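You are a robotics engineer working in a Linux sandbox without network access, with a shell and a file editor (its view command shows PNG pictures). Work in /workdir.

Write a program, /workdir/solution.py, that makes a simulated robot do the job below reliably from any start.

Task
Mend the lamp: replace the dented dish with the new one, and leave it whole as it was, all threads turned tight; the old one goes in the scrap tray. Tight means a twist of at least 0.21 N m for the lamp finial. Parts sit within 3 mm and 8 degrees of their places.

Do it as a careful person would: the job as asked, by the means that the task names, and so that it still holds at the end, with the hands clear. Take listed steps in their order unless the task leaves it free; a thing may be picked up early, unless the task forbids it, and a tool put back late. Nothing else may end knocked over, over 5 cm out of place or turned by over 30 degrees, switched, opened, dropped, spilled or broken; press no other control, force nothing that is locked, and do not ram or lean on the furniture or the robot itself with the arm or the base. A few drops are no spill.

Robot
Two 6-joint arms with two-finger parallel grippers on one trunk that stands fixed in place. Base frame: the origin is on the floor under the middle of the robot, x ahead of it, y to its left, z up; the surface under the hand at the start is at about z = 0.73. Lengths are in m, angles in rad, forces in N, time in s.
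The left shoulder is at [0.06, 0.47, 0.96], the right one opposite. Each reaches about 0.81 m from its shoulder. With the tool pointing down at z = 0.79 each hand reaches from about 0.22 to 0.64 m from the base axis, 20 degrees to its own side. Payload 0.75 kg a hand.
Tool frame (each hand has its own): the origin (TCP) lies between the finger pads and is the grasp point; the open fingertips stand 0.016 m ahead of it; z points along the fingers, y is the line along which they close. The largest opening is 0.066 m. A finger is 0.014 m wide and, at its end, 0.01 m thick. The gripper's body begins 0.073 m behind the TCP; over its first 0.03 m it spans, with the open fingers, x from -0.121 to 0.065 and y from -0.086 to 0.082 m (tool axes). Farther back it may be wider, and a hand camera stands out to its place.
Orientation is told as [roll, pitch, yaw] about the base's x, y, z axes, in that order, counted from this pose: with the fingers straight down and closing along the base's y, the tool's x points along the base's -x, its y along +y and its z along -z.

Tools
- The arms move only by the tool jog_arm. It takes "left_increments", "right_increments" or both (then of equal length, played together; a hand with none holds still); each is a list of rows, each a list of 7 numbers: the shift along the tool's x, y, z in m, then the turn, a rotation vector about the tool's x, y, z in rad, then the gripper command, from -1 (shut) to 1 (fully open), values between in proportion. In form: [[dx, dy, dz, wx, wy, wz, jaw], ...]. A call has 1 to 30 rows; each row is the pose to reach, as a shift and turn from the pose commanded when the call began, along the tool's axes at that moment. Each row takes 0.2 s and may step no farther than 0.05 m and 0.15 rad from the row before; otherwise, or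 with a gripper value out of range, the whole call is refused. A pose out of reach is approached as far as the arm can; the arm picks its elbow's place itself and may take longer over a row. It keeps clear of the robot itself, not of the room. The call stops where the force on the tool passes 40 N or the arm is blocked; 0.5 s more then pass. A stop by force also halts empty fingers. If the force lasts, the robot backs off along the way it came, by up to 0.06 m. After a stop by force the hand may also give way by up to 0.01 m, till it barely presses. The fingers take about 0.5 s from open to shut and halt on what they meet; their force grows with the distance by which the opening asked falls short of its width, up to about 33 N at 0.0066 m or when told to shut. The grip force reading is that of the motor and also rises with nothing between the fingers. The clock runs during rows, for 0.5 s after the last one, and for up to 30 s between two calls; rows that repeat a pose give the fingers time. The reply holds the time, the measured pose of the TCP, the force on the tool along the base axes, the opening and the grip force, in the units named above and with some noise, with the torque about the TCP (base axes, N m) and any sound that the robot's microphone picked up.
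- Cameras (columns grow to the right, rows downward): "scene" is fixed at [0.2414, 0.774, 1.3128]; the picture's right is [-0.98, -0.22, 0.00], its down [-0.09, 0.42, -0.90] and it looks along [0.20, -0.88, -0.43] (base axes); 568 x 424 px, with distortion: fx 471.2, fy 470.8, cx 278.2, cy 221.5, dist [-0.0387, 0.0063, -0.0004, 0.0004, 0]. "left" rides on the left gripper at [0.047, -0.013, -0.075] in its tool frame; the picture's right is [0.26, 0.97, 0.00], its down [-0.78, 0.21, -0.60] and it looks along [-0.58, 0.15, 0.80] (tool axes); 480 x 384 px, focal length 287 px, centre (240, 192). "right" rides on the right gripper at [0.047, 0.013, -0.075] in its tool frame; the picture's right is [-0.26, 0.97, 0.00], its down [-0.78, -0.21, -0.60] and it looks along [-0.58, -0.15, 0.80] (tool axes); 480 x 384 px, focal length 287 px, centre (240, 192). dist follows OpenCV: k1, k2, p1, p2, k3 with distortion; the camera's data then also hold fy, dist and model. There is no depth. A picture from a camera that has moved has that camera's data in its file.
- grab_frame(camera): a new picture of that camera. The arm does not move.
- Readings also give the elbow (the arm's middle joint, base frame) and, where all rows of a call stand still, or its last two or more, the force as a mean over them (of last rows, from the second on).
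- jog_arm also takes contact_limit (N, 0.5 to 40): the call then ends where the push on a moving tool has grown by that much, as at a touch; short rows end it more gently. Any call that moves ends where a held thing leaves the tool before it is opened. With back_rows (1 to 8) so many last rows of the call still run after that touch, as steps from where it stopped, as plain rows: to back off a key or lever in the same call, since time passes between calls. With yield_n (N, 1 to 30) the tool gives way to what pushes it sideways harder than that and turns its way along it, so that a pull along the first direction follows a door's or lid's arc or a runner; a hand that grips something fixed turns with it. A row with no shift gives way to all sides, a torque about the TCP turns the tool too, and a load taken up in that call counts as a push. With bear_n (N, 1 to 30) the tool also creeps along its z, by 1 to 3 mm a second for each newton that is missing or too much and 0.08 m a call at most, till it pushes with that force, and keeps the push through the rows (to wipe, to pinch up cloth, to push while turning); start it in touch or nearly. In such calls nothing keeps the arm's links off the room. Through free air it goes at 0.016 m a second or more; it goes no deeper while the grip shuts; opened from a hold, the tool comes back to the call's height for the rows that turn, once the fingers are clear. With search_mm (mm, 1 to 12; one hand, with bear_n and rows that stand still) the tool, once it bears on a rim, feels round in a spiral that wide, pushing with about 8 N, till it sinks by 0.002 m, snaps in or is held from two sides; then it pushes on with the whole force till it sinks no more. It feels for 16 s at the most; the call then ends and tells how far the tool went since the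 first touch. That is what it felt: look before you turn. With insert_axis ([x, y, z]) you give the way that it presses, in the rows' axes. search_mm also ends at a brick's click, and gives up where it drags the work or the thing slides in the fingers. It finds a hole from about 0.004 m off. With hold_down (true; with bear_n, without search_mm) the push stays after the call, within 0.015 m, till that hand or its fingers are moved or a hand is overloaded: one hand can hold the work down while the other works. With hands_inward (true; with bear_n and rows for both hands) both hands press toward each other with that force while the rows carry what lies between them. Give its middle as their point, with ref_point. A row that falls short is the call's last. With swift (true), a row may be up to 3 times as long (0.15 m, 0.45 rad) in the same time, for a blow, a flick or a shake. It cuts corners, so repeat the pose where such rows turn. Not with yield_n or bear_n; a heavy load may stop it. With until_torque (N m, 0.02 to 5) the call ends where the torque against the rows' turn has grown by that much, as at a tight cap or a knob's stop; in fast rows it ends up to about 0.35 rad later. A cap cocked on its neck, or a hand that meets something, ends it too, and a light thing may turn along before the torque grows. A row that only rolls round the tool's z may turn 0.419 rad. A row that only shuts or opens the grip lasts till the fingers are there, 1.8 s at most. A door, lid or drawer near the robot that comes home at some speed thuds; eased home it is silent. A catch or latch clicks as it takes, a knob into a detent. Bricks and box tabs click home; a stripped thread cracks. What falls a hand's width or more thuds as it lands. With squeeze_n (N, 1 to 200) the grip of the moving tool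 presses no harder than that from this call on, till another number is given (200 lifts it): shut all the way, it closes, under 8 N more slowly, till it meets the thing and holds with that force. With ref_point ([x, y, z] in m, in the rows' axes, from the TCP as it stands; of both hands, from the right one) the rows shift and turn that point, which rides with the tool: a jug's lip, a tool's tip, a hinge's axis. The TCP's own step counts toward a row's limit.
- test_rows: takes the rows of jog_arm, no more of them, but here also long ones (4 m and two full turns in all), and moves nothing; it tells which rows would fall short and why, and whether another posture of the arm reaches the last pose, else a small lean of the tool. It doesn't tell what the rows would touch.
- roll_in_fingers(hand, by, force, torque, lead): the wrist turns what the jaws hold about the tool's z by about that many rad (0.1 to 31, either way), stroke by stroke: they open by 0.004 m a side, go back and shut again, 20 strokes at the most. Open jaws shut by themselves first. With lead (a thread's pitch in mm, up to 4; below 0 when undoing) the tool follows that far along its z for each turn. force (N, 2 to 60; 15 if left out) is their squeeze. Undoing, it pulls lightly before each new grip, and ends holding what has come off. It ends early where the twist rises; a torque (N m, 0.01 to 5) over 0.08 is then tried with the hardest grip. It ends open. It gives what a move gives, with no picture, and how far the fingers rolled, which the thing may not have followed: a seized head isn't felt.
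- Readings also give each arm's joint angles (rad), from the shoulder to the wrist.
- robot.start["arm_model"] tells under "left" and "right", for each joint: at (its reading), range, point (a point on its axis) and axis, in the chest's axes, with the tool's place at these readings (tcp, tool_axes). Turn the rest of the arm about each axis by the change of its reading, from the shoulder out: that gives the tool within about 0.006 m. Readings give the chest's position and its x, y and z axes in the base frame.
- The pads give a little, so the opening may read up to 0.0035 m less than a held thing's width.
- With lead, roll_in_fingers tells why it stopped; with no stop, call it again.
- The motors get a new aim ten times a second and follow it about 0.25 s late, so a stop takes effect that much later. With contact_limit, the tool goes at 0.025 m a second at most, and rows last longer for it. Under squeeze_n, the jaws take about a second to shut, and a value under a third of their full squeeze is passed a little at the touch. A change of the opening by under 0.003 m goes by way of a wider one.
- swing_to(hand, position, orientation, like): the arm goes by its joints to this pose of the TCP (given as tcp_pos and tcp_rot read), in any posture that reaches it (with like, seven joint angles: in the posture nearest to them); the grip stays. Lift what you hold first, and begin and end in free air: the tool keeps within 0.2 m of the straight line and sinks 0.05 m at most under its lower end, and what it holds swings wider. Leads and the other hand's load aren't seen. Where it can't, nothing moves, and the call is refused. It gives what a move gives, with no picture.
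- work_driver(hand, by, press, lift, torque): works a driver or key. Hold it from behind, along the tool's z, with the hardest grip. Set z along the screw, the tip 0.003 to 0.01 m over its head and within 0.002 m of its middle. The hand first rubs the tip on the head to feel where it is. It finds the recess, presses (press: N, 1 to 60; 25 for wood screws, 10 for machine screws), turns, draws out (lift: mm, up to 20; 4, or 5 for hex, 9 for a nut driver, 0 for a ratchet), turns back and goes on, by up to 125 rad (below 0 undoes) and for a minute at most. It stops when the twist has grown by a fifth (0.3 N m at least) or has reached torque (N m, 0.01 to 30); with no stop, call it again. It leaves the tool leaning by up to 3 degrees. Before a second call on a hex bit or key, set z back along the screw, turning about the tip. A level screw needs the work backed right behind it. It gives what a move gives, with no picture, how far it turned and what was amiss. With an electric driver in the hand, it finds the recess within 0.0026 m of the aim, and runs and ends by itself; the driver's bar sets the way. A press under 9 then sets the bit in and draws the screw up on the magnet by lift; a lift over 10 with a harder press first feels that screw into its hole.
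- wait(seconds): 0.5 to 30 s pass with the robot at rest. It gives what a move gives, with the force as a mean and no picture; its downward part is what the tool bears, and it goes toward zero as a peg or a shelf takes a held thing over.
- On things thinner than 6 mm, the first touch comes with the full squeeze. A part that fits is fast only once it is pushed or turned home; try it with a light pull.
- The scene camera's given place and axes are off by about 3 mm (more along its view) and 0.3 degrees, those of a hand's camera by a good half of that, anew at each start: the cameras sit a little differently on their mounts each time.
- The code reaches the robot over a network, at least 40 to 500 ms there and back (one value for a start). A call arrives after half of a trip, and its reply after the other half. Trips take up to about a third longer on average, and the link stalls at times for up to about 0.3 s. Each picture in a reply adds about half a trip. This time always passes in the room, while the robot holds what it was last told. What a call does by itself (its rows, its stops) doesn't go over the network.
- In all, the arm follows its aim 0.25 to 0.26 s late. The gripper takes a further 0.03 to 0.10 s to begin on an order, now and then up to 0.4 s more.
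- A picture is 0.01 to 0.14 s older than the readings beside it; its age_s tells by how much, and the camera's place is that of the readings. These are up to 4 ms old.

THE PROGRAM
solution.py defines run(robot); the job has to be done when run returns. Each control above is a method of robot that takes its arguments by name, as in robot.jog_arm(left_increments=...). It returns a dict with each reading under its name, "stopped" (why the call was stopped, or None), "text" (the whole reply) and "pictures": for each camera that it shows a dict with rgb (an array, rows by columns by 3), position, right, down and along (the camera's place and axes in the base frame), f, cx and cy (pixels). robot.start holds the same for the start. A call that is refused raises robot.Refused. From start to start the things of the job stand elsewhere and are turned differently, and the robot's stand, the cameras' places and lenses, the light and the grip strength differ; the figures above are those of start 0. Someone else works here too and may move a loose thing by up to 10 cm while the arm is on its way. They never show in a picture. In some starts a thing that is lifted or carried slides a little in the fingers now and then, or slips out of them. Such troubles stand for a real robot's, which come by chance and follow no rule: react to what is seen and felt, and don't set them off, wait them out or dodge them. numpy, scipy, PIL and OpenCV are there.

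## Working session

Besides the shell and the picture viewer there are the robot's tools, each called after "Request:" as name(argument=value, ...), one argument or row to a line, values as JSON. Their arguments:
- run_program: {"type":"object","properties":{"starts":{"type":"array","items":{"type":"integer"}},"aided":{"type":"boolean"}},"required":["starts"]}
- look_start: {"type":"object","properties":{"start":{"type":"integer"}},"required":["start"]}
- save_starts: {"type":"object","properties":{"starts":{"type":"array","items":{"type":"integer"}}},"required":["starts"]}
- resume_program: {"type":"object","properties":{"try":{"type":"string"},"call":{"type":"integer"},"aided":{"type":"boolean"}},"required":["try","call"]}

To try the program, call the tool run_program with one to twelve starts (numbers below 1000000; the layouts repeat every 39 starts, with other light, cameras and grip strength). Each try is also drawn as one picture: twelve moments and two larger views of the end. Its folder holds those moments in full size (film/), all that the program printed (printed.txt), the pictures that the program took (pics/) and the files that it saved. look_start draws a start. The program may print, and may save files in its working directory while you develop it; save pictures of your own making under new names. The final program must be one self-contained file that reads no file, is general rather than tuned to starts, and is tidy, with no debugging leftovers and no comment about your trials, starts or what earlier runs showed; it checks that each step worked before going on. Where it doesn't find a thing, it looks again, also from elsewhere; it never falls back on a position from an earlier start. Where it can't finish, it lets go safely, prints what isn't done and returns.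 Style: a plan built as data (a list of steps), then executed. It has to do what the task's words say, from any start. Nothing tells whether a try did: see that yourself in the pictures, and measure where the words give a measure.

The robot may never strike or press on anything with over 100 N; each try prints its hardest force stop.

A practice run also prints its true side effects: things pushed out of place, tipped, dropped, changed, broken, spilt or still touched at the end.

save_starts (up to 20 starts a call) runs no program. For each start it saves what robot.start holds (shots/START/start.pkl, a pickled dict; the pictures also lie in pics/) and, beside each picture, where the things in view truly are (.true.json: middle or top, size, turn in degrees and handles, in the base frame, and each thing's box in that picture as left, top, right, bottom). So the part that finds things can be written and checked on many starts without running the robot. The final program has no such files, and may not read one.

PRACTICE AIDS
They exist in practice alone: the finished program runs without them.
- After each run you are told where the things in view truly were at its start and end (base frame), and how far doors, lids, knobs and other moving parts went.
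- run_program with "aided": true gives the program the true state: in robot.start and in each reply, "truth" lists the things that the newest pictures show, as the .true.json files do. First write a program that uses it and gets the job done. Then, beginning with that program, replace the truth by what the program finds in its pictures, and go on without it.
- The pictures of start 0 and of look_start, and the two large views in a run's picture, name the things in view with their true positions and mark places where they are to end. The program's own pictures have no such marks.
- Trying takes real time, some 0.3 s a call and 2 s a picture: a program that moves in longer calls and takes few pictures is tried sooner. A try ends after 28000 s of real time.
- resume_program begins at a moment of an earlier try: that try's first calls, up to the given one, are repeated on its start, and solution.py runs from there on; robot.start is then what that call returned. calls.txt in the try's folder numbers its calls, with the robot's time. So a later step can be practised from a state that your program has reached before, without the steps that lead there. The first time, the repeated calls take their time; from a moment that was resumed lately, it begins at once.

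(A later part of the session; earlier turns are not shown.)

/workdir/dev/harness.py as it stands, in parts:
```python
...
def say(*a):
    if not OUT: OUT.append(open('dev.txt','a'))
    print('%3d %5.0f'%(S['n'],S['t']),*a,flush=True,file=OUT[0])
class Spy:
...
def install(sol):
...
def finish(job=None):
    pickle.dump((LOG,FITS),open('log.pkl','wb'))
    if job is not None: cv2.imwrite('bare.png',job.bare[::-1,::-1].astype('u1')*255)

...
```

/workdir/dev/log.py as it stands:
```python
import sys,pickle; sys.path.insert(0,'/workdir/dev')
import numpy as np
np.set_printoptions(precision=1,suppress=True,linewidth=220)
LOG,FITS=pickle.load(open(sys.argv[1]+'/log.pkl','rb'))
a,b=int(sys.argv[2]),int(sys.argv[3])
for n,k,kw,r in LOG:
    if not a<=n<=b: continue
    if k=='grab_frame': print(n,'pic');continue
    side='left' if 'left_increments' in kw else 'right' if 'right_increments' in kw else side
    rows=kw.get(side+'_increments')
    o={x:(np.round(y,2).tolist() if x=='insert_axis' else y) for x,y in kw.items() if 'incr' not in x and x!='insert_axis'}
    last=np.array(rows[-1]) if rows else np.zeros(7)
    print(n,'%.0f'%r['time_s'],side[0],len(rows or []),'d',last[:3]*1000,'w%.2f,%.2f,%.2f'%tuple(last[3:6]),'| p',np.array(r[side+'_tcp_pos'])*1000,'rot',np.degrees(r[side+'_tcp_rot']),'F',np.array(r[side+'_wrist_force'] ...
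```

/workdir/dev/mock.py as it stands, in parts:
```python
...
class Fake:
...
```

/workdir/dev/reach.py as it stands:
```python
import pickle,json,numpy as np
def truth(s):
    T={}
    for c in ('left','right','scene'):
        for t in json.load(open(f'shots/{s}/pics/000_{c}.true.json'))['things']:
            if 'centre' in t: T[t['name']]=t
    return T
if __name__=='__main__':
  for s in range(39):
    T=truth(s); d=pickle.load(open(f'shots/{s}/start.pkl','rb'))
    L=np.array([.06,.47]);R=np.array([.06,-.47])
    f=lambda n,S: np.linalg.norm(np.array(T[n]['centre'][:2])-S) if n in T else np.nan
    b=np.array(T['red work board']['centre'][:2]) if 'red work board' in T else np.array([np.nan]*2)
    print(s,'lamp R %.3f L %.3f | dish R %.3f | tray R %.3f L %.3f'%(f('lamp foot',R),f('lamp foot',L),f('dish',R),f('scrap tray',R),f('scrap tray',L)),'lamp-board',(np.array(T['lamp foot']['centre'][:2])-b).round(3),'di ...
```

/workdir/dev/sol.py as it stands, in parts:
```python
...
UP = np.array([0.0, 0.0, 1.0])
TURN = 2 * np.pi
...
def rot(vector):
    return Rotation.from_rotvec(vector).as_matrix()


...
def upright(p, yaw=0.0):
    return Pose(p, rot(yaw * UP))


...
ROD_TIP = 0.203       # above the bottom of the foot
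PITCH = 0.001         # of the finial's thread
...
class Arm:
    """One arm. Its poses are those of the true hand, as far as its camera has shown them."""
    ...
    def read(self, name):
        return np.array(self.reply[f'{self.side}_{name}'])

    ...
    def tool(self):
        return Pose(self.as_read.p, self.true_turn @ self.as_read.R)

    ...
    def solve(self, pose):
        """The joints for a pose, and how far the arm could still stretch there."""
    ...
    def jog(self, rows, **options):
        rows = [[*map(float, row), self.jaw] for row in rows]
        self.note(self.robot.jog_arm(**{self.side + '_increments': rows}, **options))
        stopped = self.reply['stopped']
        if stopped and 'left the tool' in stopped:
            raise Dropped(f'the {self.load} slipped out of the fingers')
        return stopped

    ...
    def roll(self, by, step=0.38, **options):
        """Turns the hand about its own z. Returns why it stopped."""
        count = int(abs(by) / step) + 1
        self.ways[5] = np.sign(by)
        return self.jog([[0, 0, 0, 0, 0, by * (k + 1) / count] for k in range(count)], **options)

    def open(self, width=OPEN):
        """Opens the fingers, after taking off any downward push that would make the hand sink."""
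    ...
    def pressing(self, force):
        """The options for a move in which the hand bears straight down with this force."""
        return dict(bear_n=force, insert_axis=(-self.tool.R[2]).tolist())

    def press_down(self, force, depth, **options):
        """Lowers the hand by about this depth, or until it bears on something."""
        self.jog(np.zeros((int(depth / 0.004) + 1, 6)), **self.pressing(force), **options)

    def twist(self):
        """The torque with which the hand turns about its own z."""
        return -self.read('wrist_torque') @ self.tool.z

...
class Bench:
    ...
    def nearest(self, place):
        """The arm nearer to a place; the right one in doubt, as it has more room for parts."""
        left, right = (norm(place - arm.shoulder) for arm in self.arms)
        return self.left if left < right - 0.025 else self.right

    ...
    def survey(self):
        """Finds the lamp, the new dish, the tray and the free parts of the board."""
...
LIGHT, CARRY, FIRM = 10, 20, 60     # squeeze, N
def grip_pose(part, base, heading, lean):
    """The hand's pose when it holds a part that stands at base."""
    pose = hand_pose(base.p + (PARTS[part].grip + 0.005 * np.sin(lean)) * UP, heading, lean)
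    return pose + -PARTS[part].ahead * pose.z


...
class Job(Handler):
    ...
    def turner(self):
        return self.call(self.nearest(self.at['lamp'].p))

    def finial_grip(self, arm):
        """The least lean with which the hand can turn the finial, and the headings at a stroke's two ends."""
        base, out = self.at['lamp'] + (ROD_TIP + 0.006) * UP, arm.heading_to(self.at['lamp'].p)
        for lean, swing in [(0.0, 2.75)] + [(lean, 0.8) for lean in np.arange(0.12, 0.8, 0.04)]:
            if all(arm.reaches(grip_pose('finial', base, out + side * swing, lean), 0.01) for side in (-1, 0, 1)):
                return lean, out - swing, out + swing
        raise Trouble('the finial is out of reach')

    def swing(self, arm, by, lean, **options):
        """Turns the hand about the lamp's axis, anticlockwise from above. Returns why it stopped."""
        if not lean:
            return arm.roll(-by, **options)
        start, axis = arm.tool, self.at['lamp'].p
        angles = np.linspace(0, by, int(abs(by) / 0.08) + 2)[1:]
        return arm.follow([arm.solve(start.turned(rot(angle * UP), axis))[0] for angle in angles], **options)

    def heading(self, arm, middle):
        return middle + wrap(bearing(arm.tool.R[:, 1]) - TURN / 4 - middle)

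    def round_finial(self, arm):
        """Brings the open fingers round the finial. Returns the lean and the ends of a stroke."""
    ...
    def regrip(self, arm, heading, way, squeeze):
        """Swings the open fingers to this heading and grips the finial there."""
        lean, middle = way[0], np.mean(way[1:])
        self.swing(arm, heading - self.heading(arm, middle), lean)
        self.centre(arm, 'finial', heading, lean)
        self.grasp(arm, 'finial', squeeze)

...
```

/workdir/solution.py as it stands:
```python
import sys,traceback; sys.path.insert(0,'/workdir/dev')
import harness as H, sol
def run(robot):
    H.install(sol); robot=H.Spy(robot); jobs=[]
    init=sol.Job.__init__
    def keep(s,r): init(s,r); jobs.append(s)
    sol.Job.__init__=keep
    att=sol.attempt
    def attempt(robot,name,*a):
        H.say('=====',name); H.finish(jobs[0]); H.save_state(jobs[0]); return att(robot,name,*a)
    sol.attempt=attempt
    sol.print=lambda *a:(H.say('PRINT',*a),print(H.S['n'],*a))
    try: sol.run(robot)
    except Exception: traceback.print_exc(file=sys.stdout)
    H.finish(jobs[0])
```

```bash
cd /workdir; python dev/log.py runs/022_start5 250 329; python dev/log.py runs/022_start5 18 50
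```

```text
250 631 r 20 d [-101.   -83.6  -68. ] w-0.00,-0.00,-1.20 | p [ 318.5 -158.2  994.7] rot [   2.2   -0.4 -153. ] F [ 0.4  0.2 -1.4] Tz -0.01 w 28.4  
251 pic
252 635 r 6 d [22.9 -2.7 14.4] w0.01,0.00,0.00 | p [ 339.3 -146.3  979.7] rot [   1.6    0.  -153.4] F [-1.1 -3.2 -2.3] Tz 0.02 w 28.4  
253 637 r 5 d [-1.  -0.3  9.1] w-0.00,-0.00,-0.00 | p [ 339.6 -144.9  971.8] rot [   1.7    0.1 -153. ] F [ 0.6  0.1 -0.6] Tz 0.00 w 28.4  
254 639 r 5 d [-1.9  1.   1.3] w0.00,-0.00,0.00 | p [ 338.7 -144.9  970.8] rot [   1.6    0.  -153. ] F [2.5 2.  0.5] Tz 0.01 w 28.4  
255 640 r 5 d [-1.1  1.5  0.3] w-0.00,-0.00,0.00 | p [ 338.2 -147.6  967.6] rot [   1.6   -0.5 -153.3] F [ 3.2  3.5 -1.5] Tz 0.04 w 28.4  
256 642 r 5 d [ 0.5 -0.6 -3. ] w-0.00,0.01,-0.00 | p [ 338.2 -148.3  970.4] rot [   1.8   -0.2 -153.1] F [ 4.8  7.2 -0.3] Tz 0.02 w 28.4  
257 644 r 5 d [ 0.8 -1.3 -0.2] w0.00,0.00,0.00 | p [ 337.3 -146.9  970.6] rot [   1.7    0.  -153. ] F [ 1.7  2.4 -1.4] Tz 0.00 w 28.4  
258 645 r 3 d [0. 0. 0.] w0.00,0.00,0.00 | p [ 338.3 -146.2  969.8] rot [   1.6    0.4 -153. ] F [3.5 4.9 1.1] Tz -0.03 w 28.4 {'bear_n': 3} 
259 663 r 3 d [0. 0. 0.] w0.00,0.00,0.00 | p [ 335.7 -146.6  964.7] rot [   1.2    2.  -153.7] F [4.8 0.7 6.8] Tz -0.01 w 28.4 {'bear_n': 3, 'search_mm': 3} 
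260 667 r 15 d [0. 0. 0.] w0.00,0.00,5.49 | p [ 335.3 -146.   963.2] rot [   2.3    0.4 -107.7] F [4.9 1.8 5.4] Tz 0.00 w 28.4 {'until_torque': 0.12, 'bear_n': 3} 
261 668 r 1 d [ 0.   0.  -1.4] w0.00,0.00,0.00 | p [ 335.4 -145.9  963.1] rot [   2.3    0.5 -107.9] F [4.7 1.7 6.2] Tz 0.03 w 28.4  
262 670 r 1 d [0. 0. 0.] w0.00,0.00,0.00 | p [ 335.7 -146.1  963.1] rot [   2.4    0.5 -107.9] F [-0.3 -0.6  0.6] Tz -0.01 w 66.3  
263 674 r 15 d [0. 0. 0.] w0.00,0.00,-5.49 | p [ 327.9 -144.1  959.8] rot [   1.3    0.9 -153.1] F [1.4 2.5 2.3] Tz 0.00 w 66.3  
264 pic
265 676 r 5 d [ 7.2  6.1 -4.6] w-0.01,-0.02,0.00 | p [ 335.1 -147.2  960.5] rot [   2.    -1.  -152.9] F [-4.1 -3.4 -3. ] Tz 0.01 w 66.3  
266 678 r 5 d [ 2.2  1.  -3.7] w0.01,0.01,0.00 | p [ 339.5 -147.4  962.7] rot [   1.5    0.  -153.4] F [ 2.2  1.5 -0.8] Tz 0.00 w 66.3  
267 680 r 5 d [-1.6 -1.3 -1.6] w-0.00,-0.00,-0.00 | p [ 336.2 -146.4  964. ] rot [   1.7   -0.2 -152.9] F [-1.  -1.7 -2.7] Tz 0.03 w 66.3  
268 682 r 5 d [ 0.9  1.1 -0.2] w0.00,0.00,0.00 | p [ 338.1 -145.8  965.2] rot [   1.5    0.1 -153.1] F [4.9 6.2 0.9] Tz -0.03 w 66.3  
269 684 r 5 d [-1.   0.7  1. ] w-0.00,-0.00,0.00 | p [ 337.1 -148.   964.2] rot [   1.7   -0.4 -153. ] F [-0.5 -0.2 -1.1] Tz -0.02 w 66.3  
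270 686 r 5 d [ 0.9 -0.8 -0.1] w0.00,0.00,0.00 | p [ 338.  -146.6  964.5] rot [   1.5    0.  -153.4] F [ 0.5  1.5 -1.1] Tz 0.00 w 66.3  
271 688 r 1 d [0. 0. 0.] w0.00,0.00,0.00 | p [ 337.4 -146.2  964.5] rot [   1.4    0.1 -153.4] F [-0.1  1.2  0.3] Tz -0.04 w 28.4 {'squeeze_n': 20} 
272 693 r 15 d [0. 0. 0.] w0.00,0.00,5.50 | p [ 336.9 -142.   963.1] rot [   1.4    0.1 -107.4] F [1.4 3.7 6.7] Tz -0.02 w 28.4 {'until_torque': 0.12, 'bear_n': 3} 
273 694 r 1 d [ 0.1  0.  -2.7] w0.00,0.00,0.00 | p [ 336.8 -142.   963.1] rot [   1.4    0.  -107.4] F [-0.6  1.7  1.2] Tz 0.03 w 28.4  
274 695 r 1 d [0. 0. 0.] w0.00,0.00,0.00 | p [ 338.8 -144.5  963.1] rot [   1.3   -0.1 -108.2] F [1.  1.7 1.1] Tz -0.04 w 65.9  
275 699 r 15 d [0. 0. 0.] w0.00,0.00,-5.50 | p [ 338.1 -145.8  962.7] rot [   1.2    0.5 -153.4] F [-2.5 -2.  -0.5] Tz -0.01 w 65.9  
276 pic
277 702 r 5 d [ 0.4 -3.2 -0.8] w-0.01,-0.01,0.00 | p [ 337.8 -143.3  959.7] rot [   2.    -0.7 -153.2] F [ 2.4  1.5 -0.3] Tz 0.02 w 65.9  
278 704 r 5 d [-0.4  0.2 -3.9] w0.01,0.01,-0.00 | p [ 336.9 -142.7  962.7] rot [   1.3   -0.2 -153.1] F [3.6 3.4 0.6] Tz -0.01 w 65.9  
279 706 r 1 d [0. 0. 0.] w0.00,0.00,0.00 | p [ 336.1 -143.3  962.9] rot [   1.5   -0.4 -152.9] F [0.6 2.3 1. ] Tz 0.01 w 28.2 {'squeeze_n': 20} 
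280 710 r 15 d [0. 0. 0.] w0.00,0.00,5.50 | p [ 336.7 -142.7  961.7] rot [   1.1   -0.9 -107.7] F [-0.3 -0.3  2. ] Tz 0.01 w 28.2 {'until_torque': 0.12, 'bear_n': 3} 
281 712 r 1 d [0. 0. 0.] w0.00,0.00,0.00 | p [ 337.3 -143.4  962. ] rot [   1.    -0.9 -108.5] F [-0.3 -0.2  0.3] Tz 0.03 w 65.9  
282 715 r 15 d [0. 0. 0.] w0.00,0.00,-5.50 | p [ 337.4 -143.5  960.3] rot [   1.3    0.2 -153.5] F [-0.8 -1.3 -1.3] Tz -0.02 w 65.9  
283 pic
284 718 r 5 d [ 0.3 -1.8 -2.4] w-0.01,-0.01,-0.00 | p [ 335.6 -143.4  961.3] rot [   1.9   -0.7 -153. ] F [-3.5 -4.6 -2.7] Tz 0.01 w 65.9  
285 720 r 5 d [ 1.9  0.  -1.6] w0.01,0.01,0.00 | p [ 337.6 -142.   961.9] rot [   1.6   -0.1 -153.1] F [0.6 0.5 0.1] Tz 0.02 w 65.9  
286 722 r 1 d [0. 0. 0.] w0.00,0.00,0.00 | p [ 337.9 -141.1  963. ] rot [   1.5    0.  -153.2] F [-1.9 -2.1  0.4] Tz 0.03 w 28.0 {'squeeze_n': 20} 
287 728 r 15 d [0. 0. 0.] w0.00,0.00,5.50 | p [ 338.  -137.7  961.7] rot [   1.5    0.1 -107.6] F [1.1 2.9 3.3] Tz -0.01 w 28.0 {'until_torque': 0.12, 'bear_n': 3} 
288 729 r 1 d [0. 0. 0.] w0.00,0.00,0.00 | p [ 338.  -138.6  961.2] rot [   1.4   -0.1 -107.7] F [-1.2 -0.4  1.2] Tz 0.03 w 66.1  
289 732 r 15 d [0. 0. 0.] w0.00,0.00,-5.49 | p [ 337.8 -140.8  959.1] rot [   1.3    0.4 -154.1] F [-1.4 -1.3  1.1] Tz -0.01 w 66.1  
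290 pic
291 735 r 5 d [ 1.2 -2.  -2.7] w-0.01,-0.01,-0.01 | p [ 337.6 -139.4  957. ] rot [   2.1   -0.7 -152.8] F [1.4 2.5 1.4] Tz 0.01 w 66.1  
292 737 r 5 d [ 0.6  0.2 -4.7] w0.01,0.01,0.01 | p [ 338.  -138.8  959.8] rot [   1.5   -0.5 -153.2] F [ 0.9  0.4 -1.9] Tz -0.02 w 66.1  
293 740 r 1 d [0. 0. 0.] w0.00,0.00,0.00 | p [ 337.8 -138.6  960. ] rot [   1.5   -0.5 -153.1] F [2.3 2.9 0.2] Tz 0.02 w 28.0 {'squeeze_n': 20} 
294 744 r 15 d [0. 0. 0.] w0.00,0.00,5.50 | p [ 338.  -137.8  959.2] rot [   1.1   -0.7 -107.6] F [-0.1  2.2  4. ] Tz 0.02 w 28.0 {'until_torque': 0.12, 'bear_n': 3} 
295 745 r 1 d [0. 0. 0.] w0.00,0.00,0.00 | p [ 337.9 -138.1  959.3] rot [   1.2   -0.8 -107.6] F [-0.9 -1.4 -1.5] Tz -0.01 w 66.0  
296 749 r 15 d [0. 0. 0.] w0.00,0.00,-5.49 | p [ 337.9 -137.5  958.5] rot [   1.1    0.3 -154. ] F [-0.8 -0.6  1.1] Tz -0.01 w 66.0  
297 pic
298 752 r 5 d [ 0.1  0.4 -2.5] w-0.01,-0.01,-0.01 | p [ 338.6 -139.2  956.8] rot [   2.    -0.7 -153.1] F [1.3 3.  0.8] Tz 0.01 w 66.0  
299 754 r 5 d [ 0.3 -0.4 -4.2] w0.01,0.01,0.00 | p [ 339.4 -137.9  959.5] rot [   1.7   -0.5 -153.5] F [ 1.1  0.5 -1. ] Tz 0.02 w 66.0  
300 755 r 5 d [-1.   0.3 -1.4] w0.00,0.01,-0.01 | p [ 338.5 -138.8  960.7] rot [   1.5   -0.2 -152.8] F [2.9 5.  0.1] Tz 0.01 w 66.0  
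301 758 r 1 d [0. 0. 0.] w0.00,0.00,0.00 | p [ 337.5 -138.   960.8] rot [   1.5   -0.1 -152.8] F [4.8 5.8 0. ] Tz -0.01 w 28.2 {'squeeze_n': 20} 
302 762 r 15 d [0. 0. 0.] w0.00,0.00,5.51 | p [ 337.8 -138.   959.4] rot [   1.2   -0.6 -107.9] F [2.5 1.5 7.9] Tz 0.00 w 28.2 {'until_torque': 0.12, 'bear_n': 3} 
303 763 r 1 d [ 0.   0.  -3.9] w0.00,0.00,0.00 | p [ 337.6 -138.1  959.5] rot [   1.2   -0.7 -108.1] F [-1.3 -0.3  0.3] Tz 0.01 w 28.2  
304 764 r 1 d [0. 0. 0.] w0.00,0.00,0.00 | p [ 337.7 -138.4  959.5] rot [   1.3   -0.7 -108.6] F [ 1.1  1.  -0.5] Tz -0.02 w 65.9  
305 768 r 15 d [0. 0. 0.] w0.00,0.00,-5.51 | p [ 337.  -139.2  959. ] rot [   1.5    0.1 -153.3] F [ 0.  -0.6 -0.5] Tz -0.04 w 65.9  
306 pic
307 771 r 5 d [ 1.6 -0.9 -0.9] w-0.00,-0.01,0.00 | p [ 338.3 -137.5  958.8] rot [   1.7   -0.4 -152.8] F [1.2 1.2 0.5] Tz -0.03 w 65.9  
308 773 r 5 d [-0.1  1.1 -1.2] w0.00,0.00,0.01 | p [ 339.  -138.1  959.6] rot [   1.5   -0.2 -153.2] F [2.2 2.3 0.5] Tz 0.01 w 65.9  
309 775 r 1 d [0. 0. 0.] w0.00,0.00,0.00 | p [ 338.7 -137.6  959.5] rot [   1.5   -0.2 -153. ] F [3.3 3.2 0.1] Tz -0.01 w 28.3 {'squeeze_n': 20} 
310 780 r 15 d [0. 0. 0.] w0.00,0.00,5.50 | p [ 338.  -135.6  958.5] rot [  1.   -0.9 -86.9] F [-1.5 -1.   0.2] Tz -0.27 w 28.4 {'until_torque': 0.12, 'bear_n': 3} stopped in row 15 (right hand): the torque grew by
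311 781 r 1 d [0. 0. 0.] w0.00,0.00,0.00 | p [ 337.5 -135.2  958.5] rot [  0.8  -0.7 -85.4] F [-0.7 -0.7 -0.5] Tz 0.00 w 65.8  
312 784 r 10 d [ -2.    0.6 -77. ] w0.00,-0.00,-0.00 | p [ 337.7 -136.8 1032.5] rot [  0.7  -1.1 -84.8] F [-3.9 -3.8 -3.7] Tz 0.02 w 65.8  
313 791 r 26 d [ -1.8   2.5 -64.3] w0.02,0.00,-2.17 | p [ 338.7 -137.8 1101.2] rot [-1.4  0.7 38.9] F [-5.4 -7.9 -6.1] Tz -0.01 w 65.8  
314 793 r 9 d [ 0.6  0.8 61.7] w0.00,-0.01,-0.19 | p [ 340.2 -139.  1035.4] rot [-1.6  0.5 49.8] F [ 0.4  0.7 -0.8] Tz 0.02 w 65.8  
315 pic
316 797 r 10 d [-2.2  6.2 76.3] w0.00,0.01,-0.00 | p [ 337.5 -134.   962.1] rot [-1.5  0.9 50.1] F [3.4 4.1 0.9] Tz 0.02 w 65.8  
317 pic
318 800 r 5 d [ 1.5 -1.6  2.9] w0.01,0.00,0.00 | p [ 337.2 -136.2  958.2] rot [-1.8  1.  49.9] F [4.6 5.1 0.8] Tz -0.03 w 65.8  
319 801 r 2 d [0. 0. 0.] w0.00,0.00,-0.50 | p [ 337.  -136.   957.5] rot [-1.1  1.6 78.2] F [4.5 6.3 1.9] Tz 0.03 w 65.8  
320 pic
321 804 r 5 d [ 0.5 -1.2 -1.8] w0.00,-0.00,-0.00 | p [ 337.2 -136.7  958.7] rot [-0.9  1.8 78.8] F [-0.7 -1.  -2.2] Tz 0.03 w 65.8  
322 806 r 1 d [0. 0. 0.] w0.00,0.00,0.00 | p [ 337.7 -137.   958.7] rot [-1.1  1.8 78.8] F [-0.1  0.7  0.1] Tz 0.04 w 28.1 {'squeeze_n': 60} 
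323 807 r 3 d [0. 0. 0.] w0.00,0.00,0.00 | p [ 338.1 -136.9  958.6] rot [-1.3  1.1 78.8] F [ 0.   0.3 14. ] Tz 0.01 w 28.1 {'bear_n': 9} 
324 808 r 1 d [0. 0. 0.] w0.00,0.00,0.12 | p [ 337.1 -135.3  958.6] rot [-1.6  0.9 74.4] F [1.  0.4 8.9] Tz 0.30 w 28.1 {'bear_n': 9} 
325 809 r 1 d [0. 0. 0.] w0.00,0.00,0.12 | p [ 337.2 -134.8  958.4] rot [-1.6  0.5 67. ] F [-0.2 -0.8  7.6] Tz 0.26 w 28.1 {'bear_n': 9} 
326 810 r 1 d [0. 0. 0.] w0.00,0.00,0.12 | p [ 337.5 -134.3  958.2] rot [-1.8  0.2 60.8] F [0.2 0.  8.2] Tz 0.38 w 27.8 {'bear_n': 9} 
327 811 r 1 d [-0.1 -0.  -4.2] w0.00,0.00,0.00 | p [ 337.5 -134.2  958.1] rot [-1.9  0.2 60.2] F [-2.4 -1.6  4. ] Tz 0.32 w 27.7  
328 813 r 1 d [0. 0. 0.] w0.00,0.00,0.00 | p [ 337.5 -134.5  958.2] rot [-2.   0.3 60.1] F [-2.1 -2.2 -0.9] Tz -0.01 w 65.5  
329 816 r 10 d [  1.5  -2.1 -76.9] w-0.00,0.00,-0.00 | p [ 336.3 -137.3 1029.1] rot [-1.6  1.5 58.4] F [-3.5 -3.3 -4.4] Tz 0.00 w 65.5  
18 64 r 8 d [0. 0. 0.] w0.00,0.00,2.75 | p [ 333.8 -148.   959.3] rot [   1.1   -1.2 -106.9] F [-3.4 -3.4 -2.1] Tz 0.04 w 66.1  
19 pic
20 68 r 5 d [1.1 0.1 0.1] w0.00,-0.00,0.00 | p [ 334.7 -147.3  958.2] rot [   1.1   -1.5 -108. ] F [ 0.3 -0.3 -0.5] Tz -0.01 w 66.1  
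21 69 r 1 d [0. 0. 0.] w0.00,0.00,0.00 | p [ 334.6 -147.1  958.3] rot [   1.    -1.5 -107.7] F [0.9 1.2 0.7] Tz 0.00 w 27.8 {'squeeze_n': 60} 
22 71 r 3 d [0. 0. 0.] w0.00,0.00,0.00 | p [ 335.3 -146.4  958.5] rot [   1.2   -0.8 -107.7] F [ 0.2  0.1 11.4] Tz 0.03 w 27.8 {'bear_n': 8} 
23 72 r 4 d [0. 0. 0.] w0.00,0.00,-1.20 | p [ 336.9 -147.3  958.2] rot [  0.1  -1.5 -39.7] F [ 1.1  0.5 13.2] Tz -0.04 w 28.1 {'bear_n': 8} 
24 73 r 1 d [-0.   0.1 -9.2] w0.00,0.00,0.00 | p [ 336.3 -147.7  958.4] rot [  0.   -1.5 -39.6] F [-1.9 -3.8 -0.3] Tz 0.00 w 28.1  
25 74 r 1 d [0. 0. 0.] w0.00,0.00,0.00 | p [ 334.9 -148.2  960.5] rot [ -0.6  -1.5 -39.4] F [-4.8 -6.1 -1.7] Tz -0.04 w 65.8  
26 76 r 4 d [0. 0. 0.] w0.00,0.00,1.19 | p [ 335.1 -147.   960.5] rot [   1.2   -0.9 -106.8] F [-3.5 -3.7 -0.9] Tz 0.00 w 65.8  
27 pic
28 80 r 5 d [1.2 1.9 1.3] w0.00,-0.01,0.00 | p [ 335.2 -145.9  959.1] rot [   0.8   -1.5 -107.2] F [-4.6 -5.3 -2.9] Tz -0.02 w 65.8  
29 81 r 5 d [-0.6  2.7 -0.2] w-0.00,0.01,0.00 | p [ 339.  -146.2  959.2] rot [   1.1   -0.9 -107.2] F [-1.9 -2.7 -1.3] Tz -0.01 w 65.8  
30 83 r 5 d [-1.5 -1.  -0.2] w0.00,-0.00,0.00 | p [ 336.9 -148.3  957.6] rot [   0.7   -1.5 -107.5] F [-1.4 -2.2 -1.6] Tz 0.00 w 65.8  
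31 85 r 5 d [ 1.1  0.4 -1.8] w-0.00,0.01,-0.00 | p [ 338.4 -147.5  958. ] rot [   1.    -1.  -107.5] F [ 2.1  3.7 -0.7] Tz 0.02 w 65.8  
32 87 r 1 d [0. 0. 0.] w0.00,0.00,0.00 | p [ 336.8 -147.7  958.1] rot [   0.7   -1.4 -107.3] F [-3.5 -3.3  0.2] Tz -0.02 w 28.4 {'squeeze_n': 20} 
33 91 r 15 d [0. 0. 0.] w0.00,0.00,-5.43 | p [ 336.4 -147.5  959. ] rot [   1.6   -0.3 -156.8] F [-3.6 -3.6 -0.1] Tz -0.05 w 28.4  
34 92 r 1 d [0. 0. 0.] w0.00,0.00,0.00 | p [ 337.5 -148.2  959. ] rot [   1.5   -0.3 -156.2] F [-2.1 -0.7 -2.4] Tz 0.00 w 65.9  
35 96 r 15 d [0. 0. 0.] w0.00,0.00,5.43 | p [ 338.4 -147.7  959.4] rot [   1.    -1.1 -107.2] F [ 0.6  1.2 -0.7] Tz 0.01 w 65.9  
36 pic
37 99 r 5 d [ 0.2 -1.5 -0.9] w-0.00,-0.00,-0.00 | p [ 336.5 -146.9  959.3] rot [   1.1   -1.3 -107.5] F [1.6 1.8 0.3] Tz -0.03 w 65.9  
38 101 r 5 d [-0.1  1.5 -1. ] w0.00,0.00,-0.00 | p [ 336.9 -146.6  960.6] rot [   1.    -1.3 -107.5] F [ 1.5  1.5 -0.8] Tz 0.02 w 65.9  
39 103 r 5 d [-0.5  1.2  0.3] w0.00,0.00,-0.00 | p [ 337.9 -148.   960.9] rot [   0.7   -1.2 -106.9] F [0.4 1.1 0.2] Tz -0.01 w 65.9  
40 105 r 1 d [0. 0. 0.] w0.00,0.00,0.00 | p [ 337.4 -146.8  961.2] rot [   0.5   -0.9 -107.1] F [0.3 1.2 0.7] Tz -0.04 w 28.3 {'squeeze_n': 20} 
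41 109 r 15 d [0. 0. 0.] w0.00,0.00,-5.43 | p [ 337.6 -147.3  961.7] rot [   1.2   -0.2 -156.7] F [-0.4 -0.1 -1. ] Tz -0.04 w 28.3  
42 110 r 1 d [0. 0. 0.] w0.00,0.00,0.00 | p [ 337.9 -147.3  961.3] rot [   1.3   -0.1 -156.3] F [0.8 1.1 0.4] Tz 0.00 w 65.7  
43 114 r 15 d [0. 0. 0.] w0.00,0.00,5.43 | p [ 338.8 -147.8  962. ] rot [   0.7   -1.  -107.1] F [-2.1 -2.1 -0.5] Tz -0.03 w 65.7  
44 pic
45 118 r 5 d [ 0.6 -2.1  0.6] w-0.00,-0.01,0.00 | p [ 336.7 -146.9  961.5] rot [   1.    -1.3 -107.4] F [-2.  -2.5 -1.7] Tz 0.00 w 65.7  
46 120 r 1 d [0. 0. 0.] w0.00,0.00,0.00 | p [ 337.  -147.   961.6] rot [   1.    -1.3 -107.5] F [-1.  -1.2 -0.3] Tz 0.00 w 27.9 {'squeeze_n': 20} 
47 124 r 15 d [0. 0. 0.] w0.00,0.00,-5.43 | p [ 337.3 -147.3  962.3] rot [   1.7    0.  -156.9] F [2.6 3.9 4.7] Tz -0.08 w 27.9  
48 125 r 1 d [ 0.   0.  -0.7] w0.00,0.00,0.00 | p [ 337.2 -147.3  962.4] rot [   1.7    0.  -156.8] F [0.5 1.8 2.4] Tz -0.03 w 27.9  
49 126 r 1 d [0. 0. 0.] w0.00,0.00,0.00 | p [ 336.8 -147.   962.4] rot [   1.6   -0.1 -156.5] F [-1.5 -2.2 -1.6] Tz -0.02 w 65.9  
50 130 r 15 d [0. 0. 0.] w0.00,0.00,5.43 | p [ 337.2 -147.6  962.5] rot [   1.1   -1.4 -106.8] F [-3.4 -3.5 -2.4] Tz -0.04 w 65.9  
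```

```bash
cd /workdir; cat > dev/leans.py <<'E'
import sys; sys.path.insert(0,'/workdir/dev')
from mock import *
for n in range(39):
    r=Fake(n);job=Job(r);T=truth(n)
    try: job.at={'lamp':upright([*T['lamp foot']['centre'][:2],.745])}
    except KeyError: print(n,'no truth');continue
    arm=job.nearest(job.at['lamp'].p);way=job.finial_grip(arm)
    st=arm.solve(grip_pose('finial',job.at['lamp']+(ROD_TIP+.006)*UP,0,0))[1]
    g=lambda k:np.round(T[k]['centre'][:2],2) if k in T else None
    print(n,arm.side[0],'lamp',g('lamp foot'),'stretch %.3f lean %.2f'%(st,way[0]),'tray',g('scrap tray'),'dish',g('dish'),'board',g('red work board'))
E
python dev/leans.py
```

```text
0 r lamp [ 0.4  -0.13] stretch 0.075 lean 0.00 tray [0.51 0.16] dish [ 0.57 -0.16] board [ 0.5  -0.12]
1 l lamp [0.41 0.04] stretch 0.010 lean 0.12 tray [0.42 0.26] dish [ 0.38 -0.28] board [ 0.4  -0.01]
2 l lamp [0.31 0.11] stretch 0.118 lean 0.00 tray [0.36 0.31] dish [ 0.4 -0.2] board [0.34 0.04]
3 r lamp [ 0.36 -0.1 ] stretch 0.085 lean 0.00 tray [0.42 0.25] dish [ 0.4  -0.34] board [ 0.4  -0.03]
4 r lamp [ 0.33 -0.05] stretch 0.062 lean 0.00 tray [0.46 0.27] dish [ 0.33 -0.29] board [ 0.44 -0.  ]
5 r lamp [ 0.33 -0.14] stretch 0.131 lean 0.00 tray [0.41 0.08] dish [ 0.43 -0.34] board [ 0.4  -0.19]
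6 r lamp [ 0.38 -0.04] stretch 0.034 lean 0.00 tray [0.46 0.26] dish [ 0.37 -0.32] board [ 0.45 -0.02]
7 r lamp [ 0.41 -0.04] stretch 0.012 lean 0.00 tray [0.42 0.2 ] dish [ 0.43 -0.22] board [ 0.4  -0.07]
8 r lamp [ 0.48 -0.1 ] stretch 0.008 lean 0.12 tray [0.42 0.25] dish [ 0.37 -0.29] board [ 0.4  -0.03]
9 r lamp [ 0.34 -0.15] stretch 0.130 lean 0.00 tray [0.47 0.15] dish [ 0.5  -0.24] board [ 0.45 -0.13]
10 r lamp [ 0.4  -0.09] stretch 0.052 lean 0.00 tray [0.46 0.24] dish [ 0.36 -0.27] board [ 0.44 -0.03]
11 l lamp [0.44 0.04] stretch -0.006 lean 0.12 tray [0.47 0.23] dish [ 0.46 -0.27] board [ 0.45 -0.04]
12 r lamp [ 0.45 -0.11] stretch 0.032 lean 0.00 tray [0.47 0.1 ] dish [ 0.48 -0.33] board [ 0.45 -0.18]
13 r lamp [ 0.4  -0.05] stretch 0.029 lean 0.00 tray [0.37 0.15] dish [ 0.37 -0.24] board [ 0.35 -0.13]
14 r lamp [ 0.35 -0.18] stretch 0.145 lean 0.00 tray [0.46 0.17] dish [ 0.52 -0.21] board [ 0.45 -0.11]
15 r lamp [ 0.34 -0.05] stretch 0.056 lean 0.00 tray [0.47 0.21] dish [ 0.46 -0.35] board [ 0.45 -0.06]
16 r lamp [0.41 0.01] stretch -0.024 lean 0.28 tray [0.42 0.21] dish [ 0.32 -0.14] board [ 0.4  -0.07]
17 l lamp [0.48 0.1 ] stretch 0.005 lean 0.12 tray [0.46 0.31] dish [ 0.48 -0.07] board [0.44 0.03]
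18 r lamp [0.37 0.  ] stretch -0.001 lean 0.12 tray [0.47 0.25] dish [ 0.36 -0.3 ] board [ 0.45 -0.03]
19 r lamp [ 0.38 -0.02] stretch 0.015 lean 0.00 tray [0.37 0.2 ] dish [ 0.33 -0.31] board [ 0.35 -0.07]
20 r lamp [ 0.42 -0.11] stretch 0.058 lean 0.00 tray [0.37 0.2 ] dish [ 0.37 -0.32] board [ 0.35 -0.07]
21 r lamp [ 0.39 -0.14] stretch 0.089 lean 0.00 tray [0.41 0.2 ] dish [ 0.35 -0.34] board [ 0.4  -0.07]
22 r lamp [ 0.51 -0.11] stretch -0.014 lean 0.20 tray [0.46 0.23] dish [ 0.34 -0.24] board [ 0.44 -0.04]
23 r lamp [ 0.34 -0.07] stretch 0.073 lean 0.00 tray [0.37 0.15] dish [ 0.33 -0.23] board [ 0.35 -0.13]
24 l lamp [0.31 0.06] stretch 0.079 lean 0.00 tray [0.36 0.31] dish [ 0.34 -0.12] board [0.35 0.03]
25 r lamp [0.34 0.  ] stretch 0.016 lean 0.00 tray [0.46 0.25] dish [ 0.38 -0.26] board [ 0.44 -0.02]
26 r lamp [ 0.35 -0.01] stretch 0.025 lean 0.00 tray [0.46 0.25] dish [ 0.43 -0.3 ] board [ 0.45 -0.02]
27 r lamp [ 0.38 -0.12] stretch 0.088 lean 0.00 tray [0.42 0.2 ] dish [ 0.31 -0.34] board [ 0.4  -0.08]
28 r lamp [ 0.48 -0.06] stretch -0.012 lean 0.20 tray [0.47 0.17] dish [ 0.33 -0.31] board [ 0.45 -0.11]
29 l lamp [0.39 0.05] stretch 0.028 lean 0.00 tray [0.47 0.24] dish [ 0.46 -0.29] board [ 0.45 -0.04]
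30 l lamp [0.38 0.04] stretch 0.029 lean 0.00 tray [0.47 0.25] dish [ 0.38 -0.29] board [ 0.46 -0.03]
31 l lamp [0.44 0.04] stretch -0.010 lean 0.16 tray [0.47 0.23] dish [ 0.42 -0.14] board [ 0.46 -0.04]
32 r lamp [ 0.35 -0.19] stretch 0.151 lean 0.00 tray None dish [ 0.46 -0.37] board None
33 r lamp [ 0.37 -0.18] stretch 0.127 lean 0.00 tray [0.47 0.1 ] dish [ 0.36 -0.37] board [ 0.45 -0.18]
34 l lamp [0.3  0.02] stretch 0.051 lean 0.00 tray [0.36 0.26] dish [ 0.36 -0.22] board [ 0.35 -0.02]
35 r lamp [ 0.47 -0.15] stretch 0.038 lean 0.00 tray [0.46 0.19] dish [ 0.34 -0.33] board [ 0.45 -0.09]
36 r lamp [ 0.38 -0.  ] stretch 0.001 lean 0.12 tray [0.47 0.2 ] dish [ 0.47 -0.25] board [ 0.45 -0.08]
37 r lamp [ 0.3  -0.16] stretch 0.160 lean 0.00 tray None dish [ 0.45 -0.37] board None
38 r lamp [ 0.45 -0.06] stretch -0.002 lean 0.12 tray [0.46 0.13] dish [ 0.34 -0.32] board [ 0.45 -0.14]
```

```bash
cd /workdir; cat > dev/exp1.py <<'E'
import sys,traceback; sys.path.insert(0,'/workdir/dev')
import harness as H, sol
from sol import *
def state():
    f,g=H.T['lamp foot'],H.T['lamp finial'];return np.array([f['centre'][0]*1000,f['centre'][1]*1000,f['yaw'],(g['yaw']-f['yaw']+180)%360-180])
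def plain(job,arm,by,lead=0,step=.1,**o):
    s=arm.tool;n=int(abs(by)/step)+1;rows=[]
    for a in by*np.arange(1,n+1)/n:
        d=(rot(a*UP)-np.eye(3))@(s.p-job.at['lamp'].p)+a/TURN*PITCH*lead*UP
        rows.append(np.r_[d@arm.as_read.R,a*s.R[2]])
    return arm.jog(rows,**o)
def run(robot):
    H.install(sol); robot=H.Spy(robot); job=Job(robot)
    Arm.pressing=lambda s,f:dict(bear_n=f,insert_axis=(-s.as_read.R[2]).tolist())
    P=lambda *a:H.say('X',*a)
    try:
        job.survey();arm=job.turner();lean,first,last=way=job.round_finial(arm);mid=np.mean(way[1:]);P('lean',lean,arm.solve(arm.tool)[1])
        def steps(n,d,press,every):
            tw=[]
            for k in range(n):
                plain(job,arm,d,**arm.pressing(press)) if lean else arm.roll(-d,**arm.pressing(press))
                tw.append('%.2f'%arm.twist())
                if k%every==every-1:
                    robot.grab_frame(camera=arm.side);P('step',d,'h %.0f'%np.degrees(job.heading(arm,mid)-mid),*tw,'truth',state(),'p',arm.tool.p*1000,'Fz',arm.read('wrist_force')[2]);tw=[]
        job.regrip(arm,mid-.45,way,FIRM);arm.press_down(8,.01);P('start',state(),'h %.0f'%np.degrees(job.heading(arm,mid)-mid))
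        steps(21,.04,8,3);arm.open()
        job.regrip(arm,mid+.65,way,FIRM);arm.press_down(8,.01);P('retighten',state(),'h %.0f'%np.degrees(job.heading(arm,mid)-mid))
        steps(36,-.04,8,3);arm.open()
        job.regrip(arm,mid-.45,way,FIRM);arm.press_down(8,.01);P('loosen',state(),'h %.0f'%np.degrees(job.heading(arm,mid)-mid))
        steps(24,.04,8,3);arm.open()
        S=[('f20',20,0,0),('f8',8,0,0),('f20b3',20,3,0),('p20b6',20,6,1),('p8',8,0,1)] if lean else [('20',20,0,0),('8',8,0,0),('20b3',20,3,0),('33b10',60,10,0),('5',5,0,0)]
        rng=np.random.default_rng(int(job.at['lamp'].p[0]*1e5))
        job.regrip(arm,first,way,20);job.swing(arm,last-first,lean);arm.open()
        for i in rng.permutation(len(S)):
            name,sq,bear,pl=S[i]
            for sign in ([1]*3+[-1]*3 if lean else [1,1,-1,-1]):
                job.regrip(arm,first if sign>0 else last,way,sq);s0=state();p0=arm.tool.p
                o=arm.pressing(bear) if bear else {};by=sign*(last-first)
                if pl: plain(job,arm,by,1,**o)
                elif lean or bear: job.swing(arm,by,lean,**o)
                else:
                    try: arm.jog([[0,0,-by*k/15/TURN*PITCH,0,0,-by*k/15] for k in range(1,16)])
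                    except robot.Refused as e: P('refused',e);job.swing(arm,by,lean)
                p1=arm.tool.p;F=arm.read('wrist_force');arm.open();p2=arm.tool.p
                robot.grab_frame(camera=arm.side);d=state()-s0;d[3]=(d[3]-np.degrees(by)+180)%360-180
                P('walk',name,sign,'foot',d[:3],'lost',d[3].round(),'hand',(p1-p0)*1000,'open',(p2-p1)*1000,'F',F,'stretch %.3f'%arm.solve(arm.tool)[1])
    except Exception: traceback.print_exc(file=sys.stdout)
    H.finish(job)
E
cp dev/exp1.py solution.py
```

```text
(no output)
```

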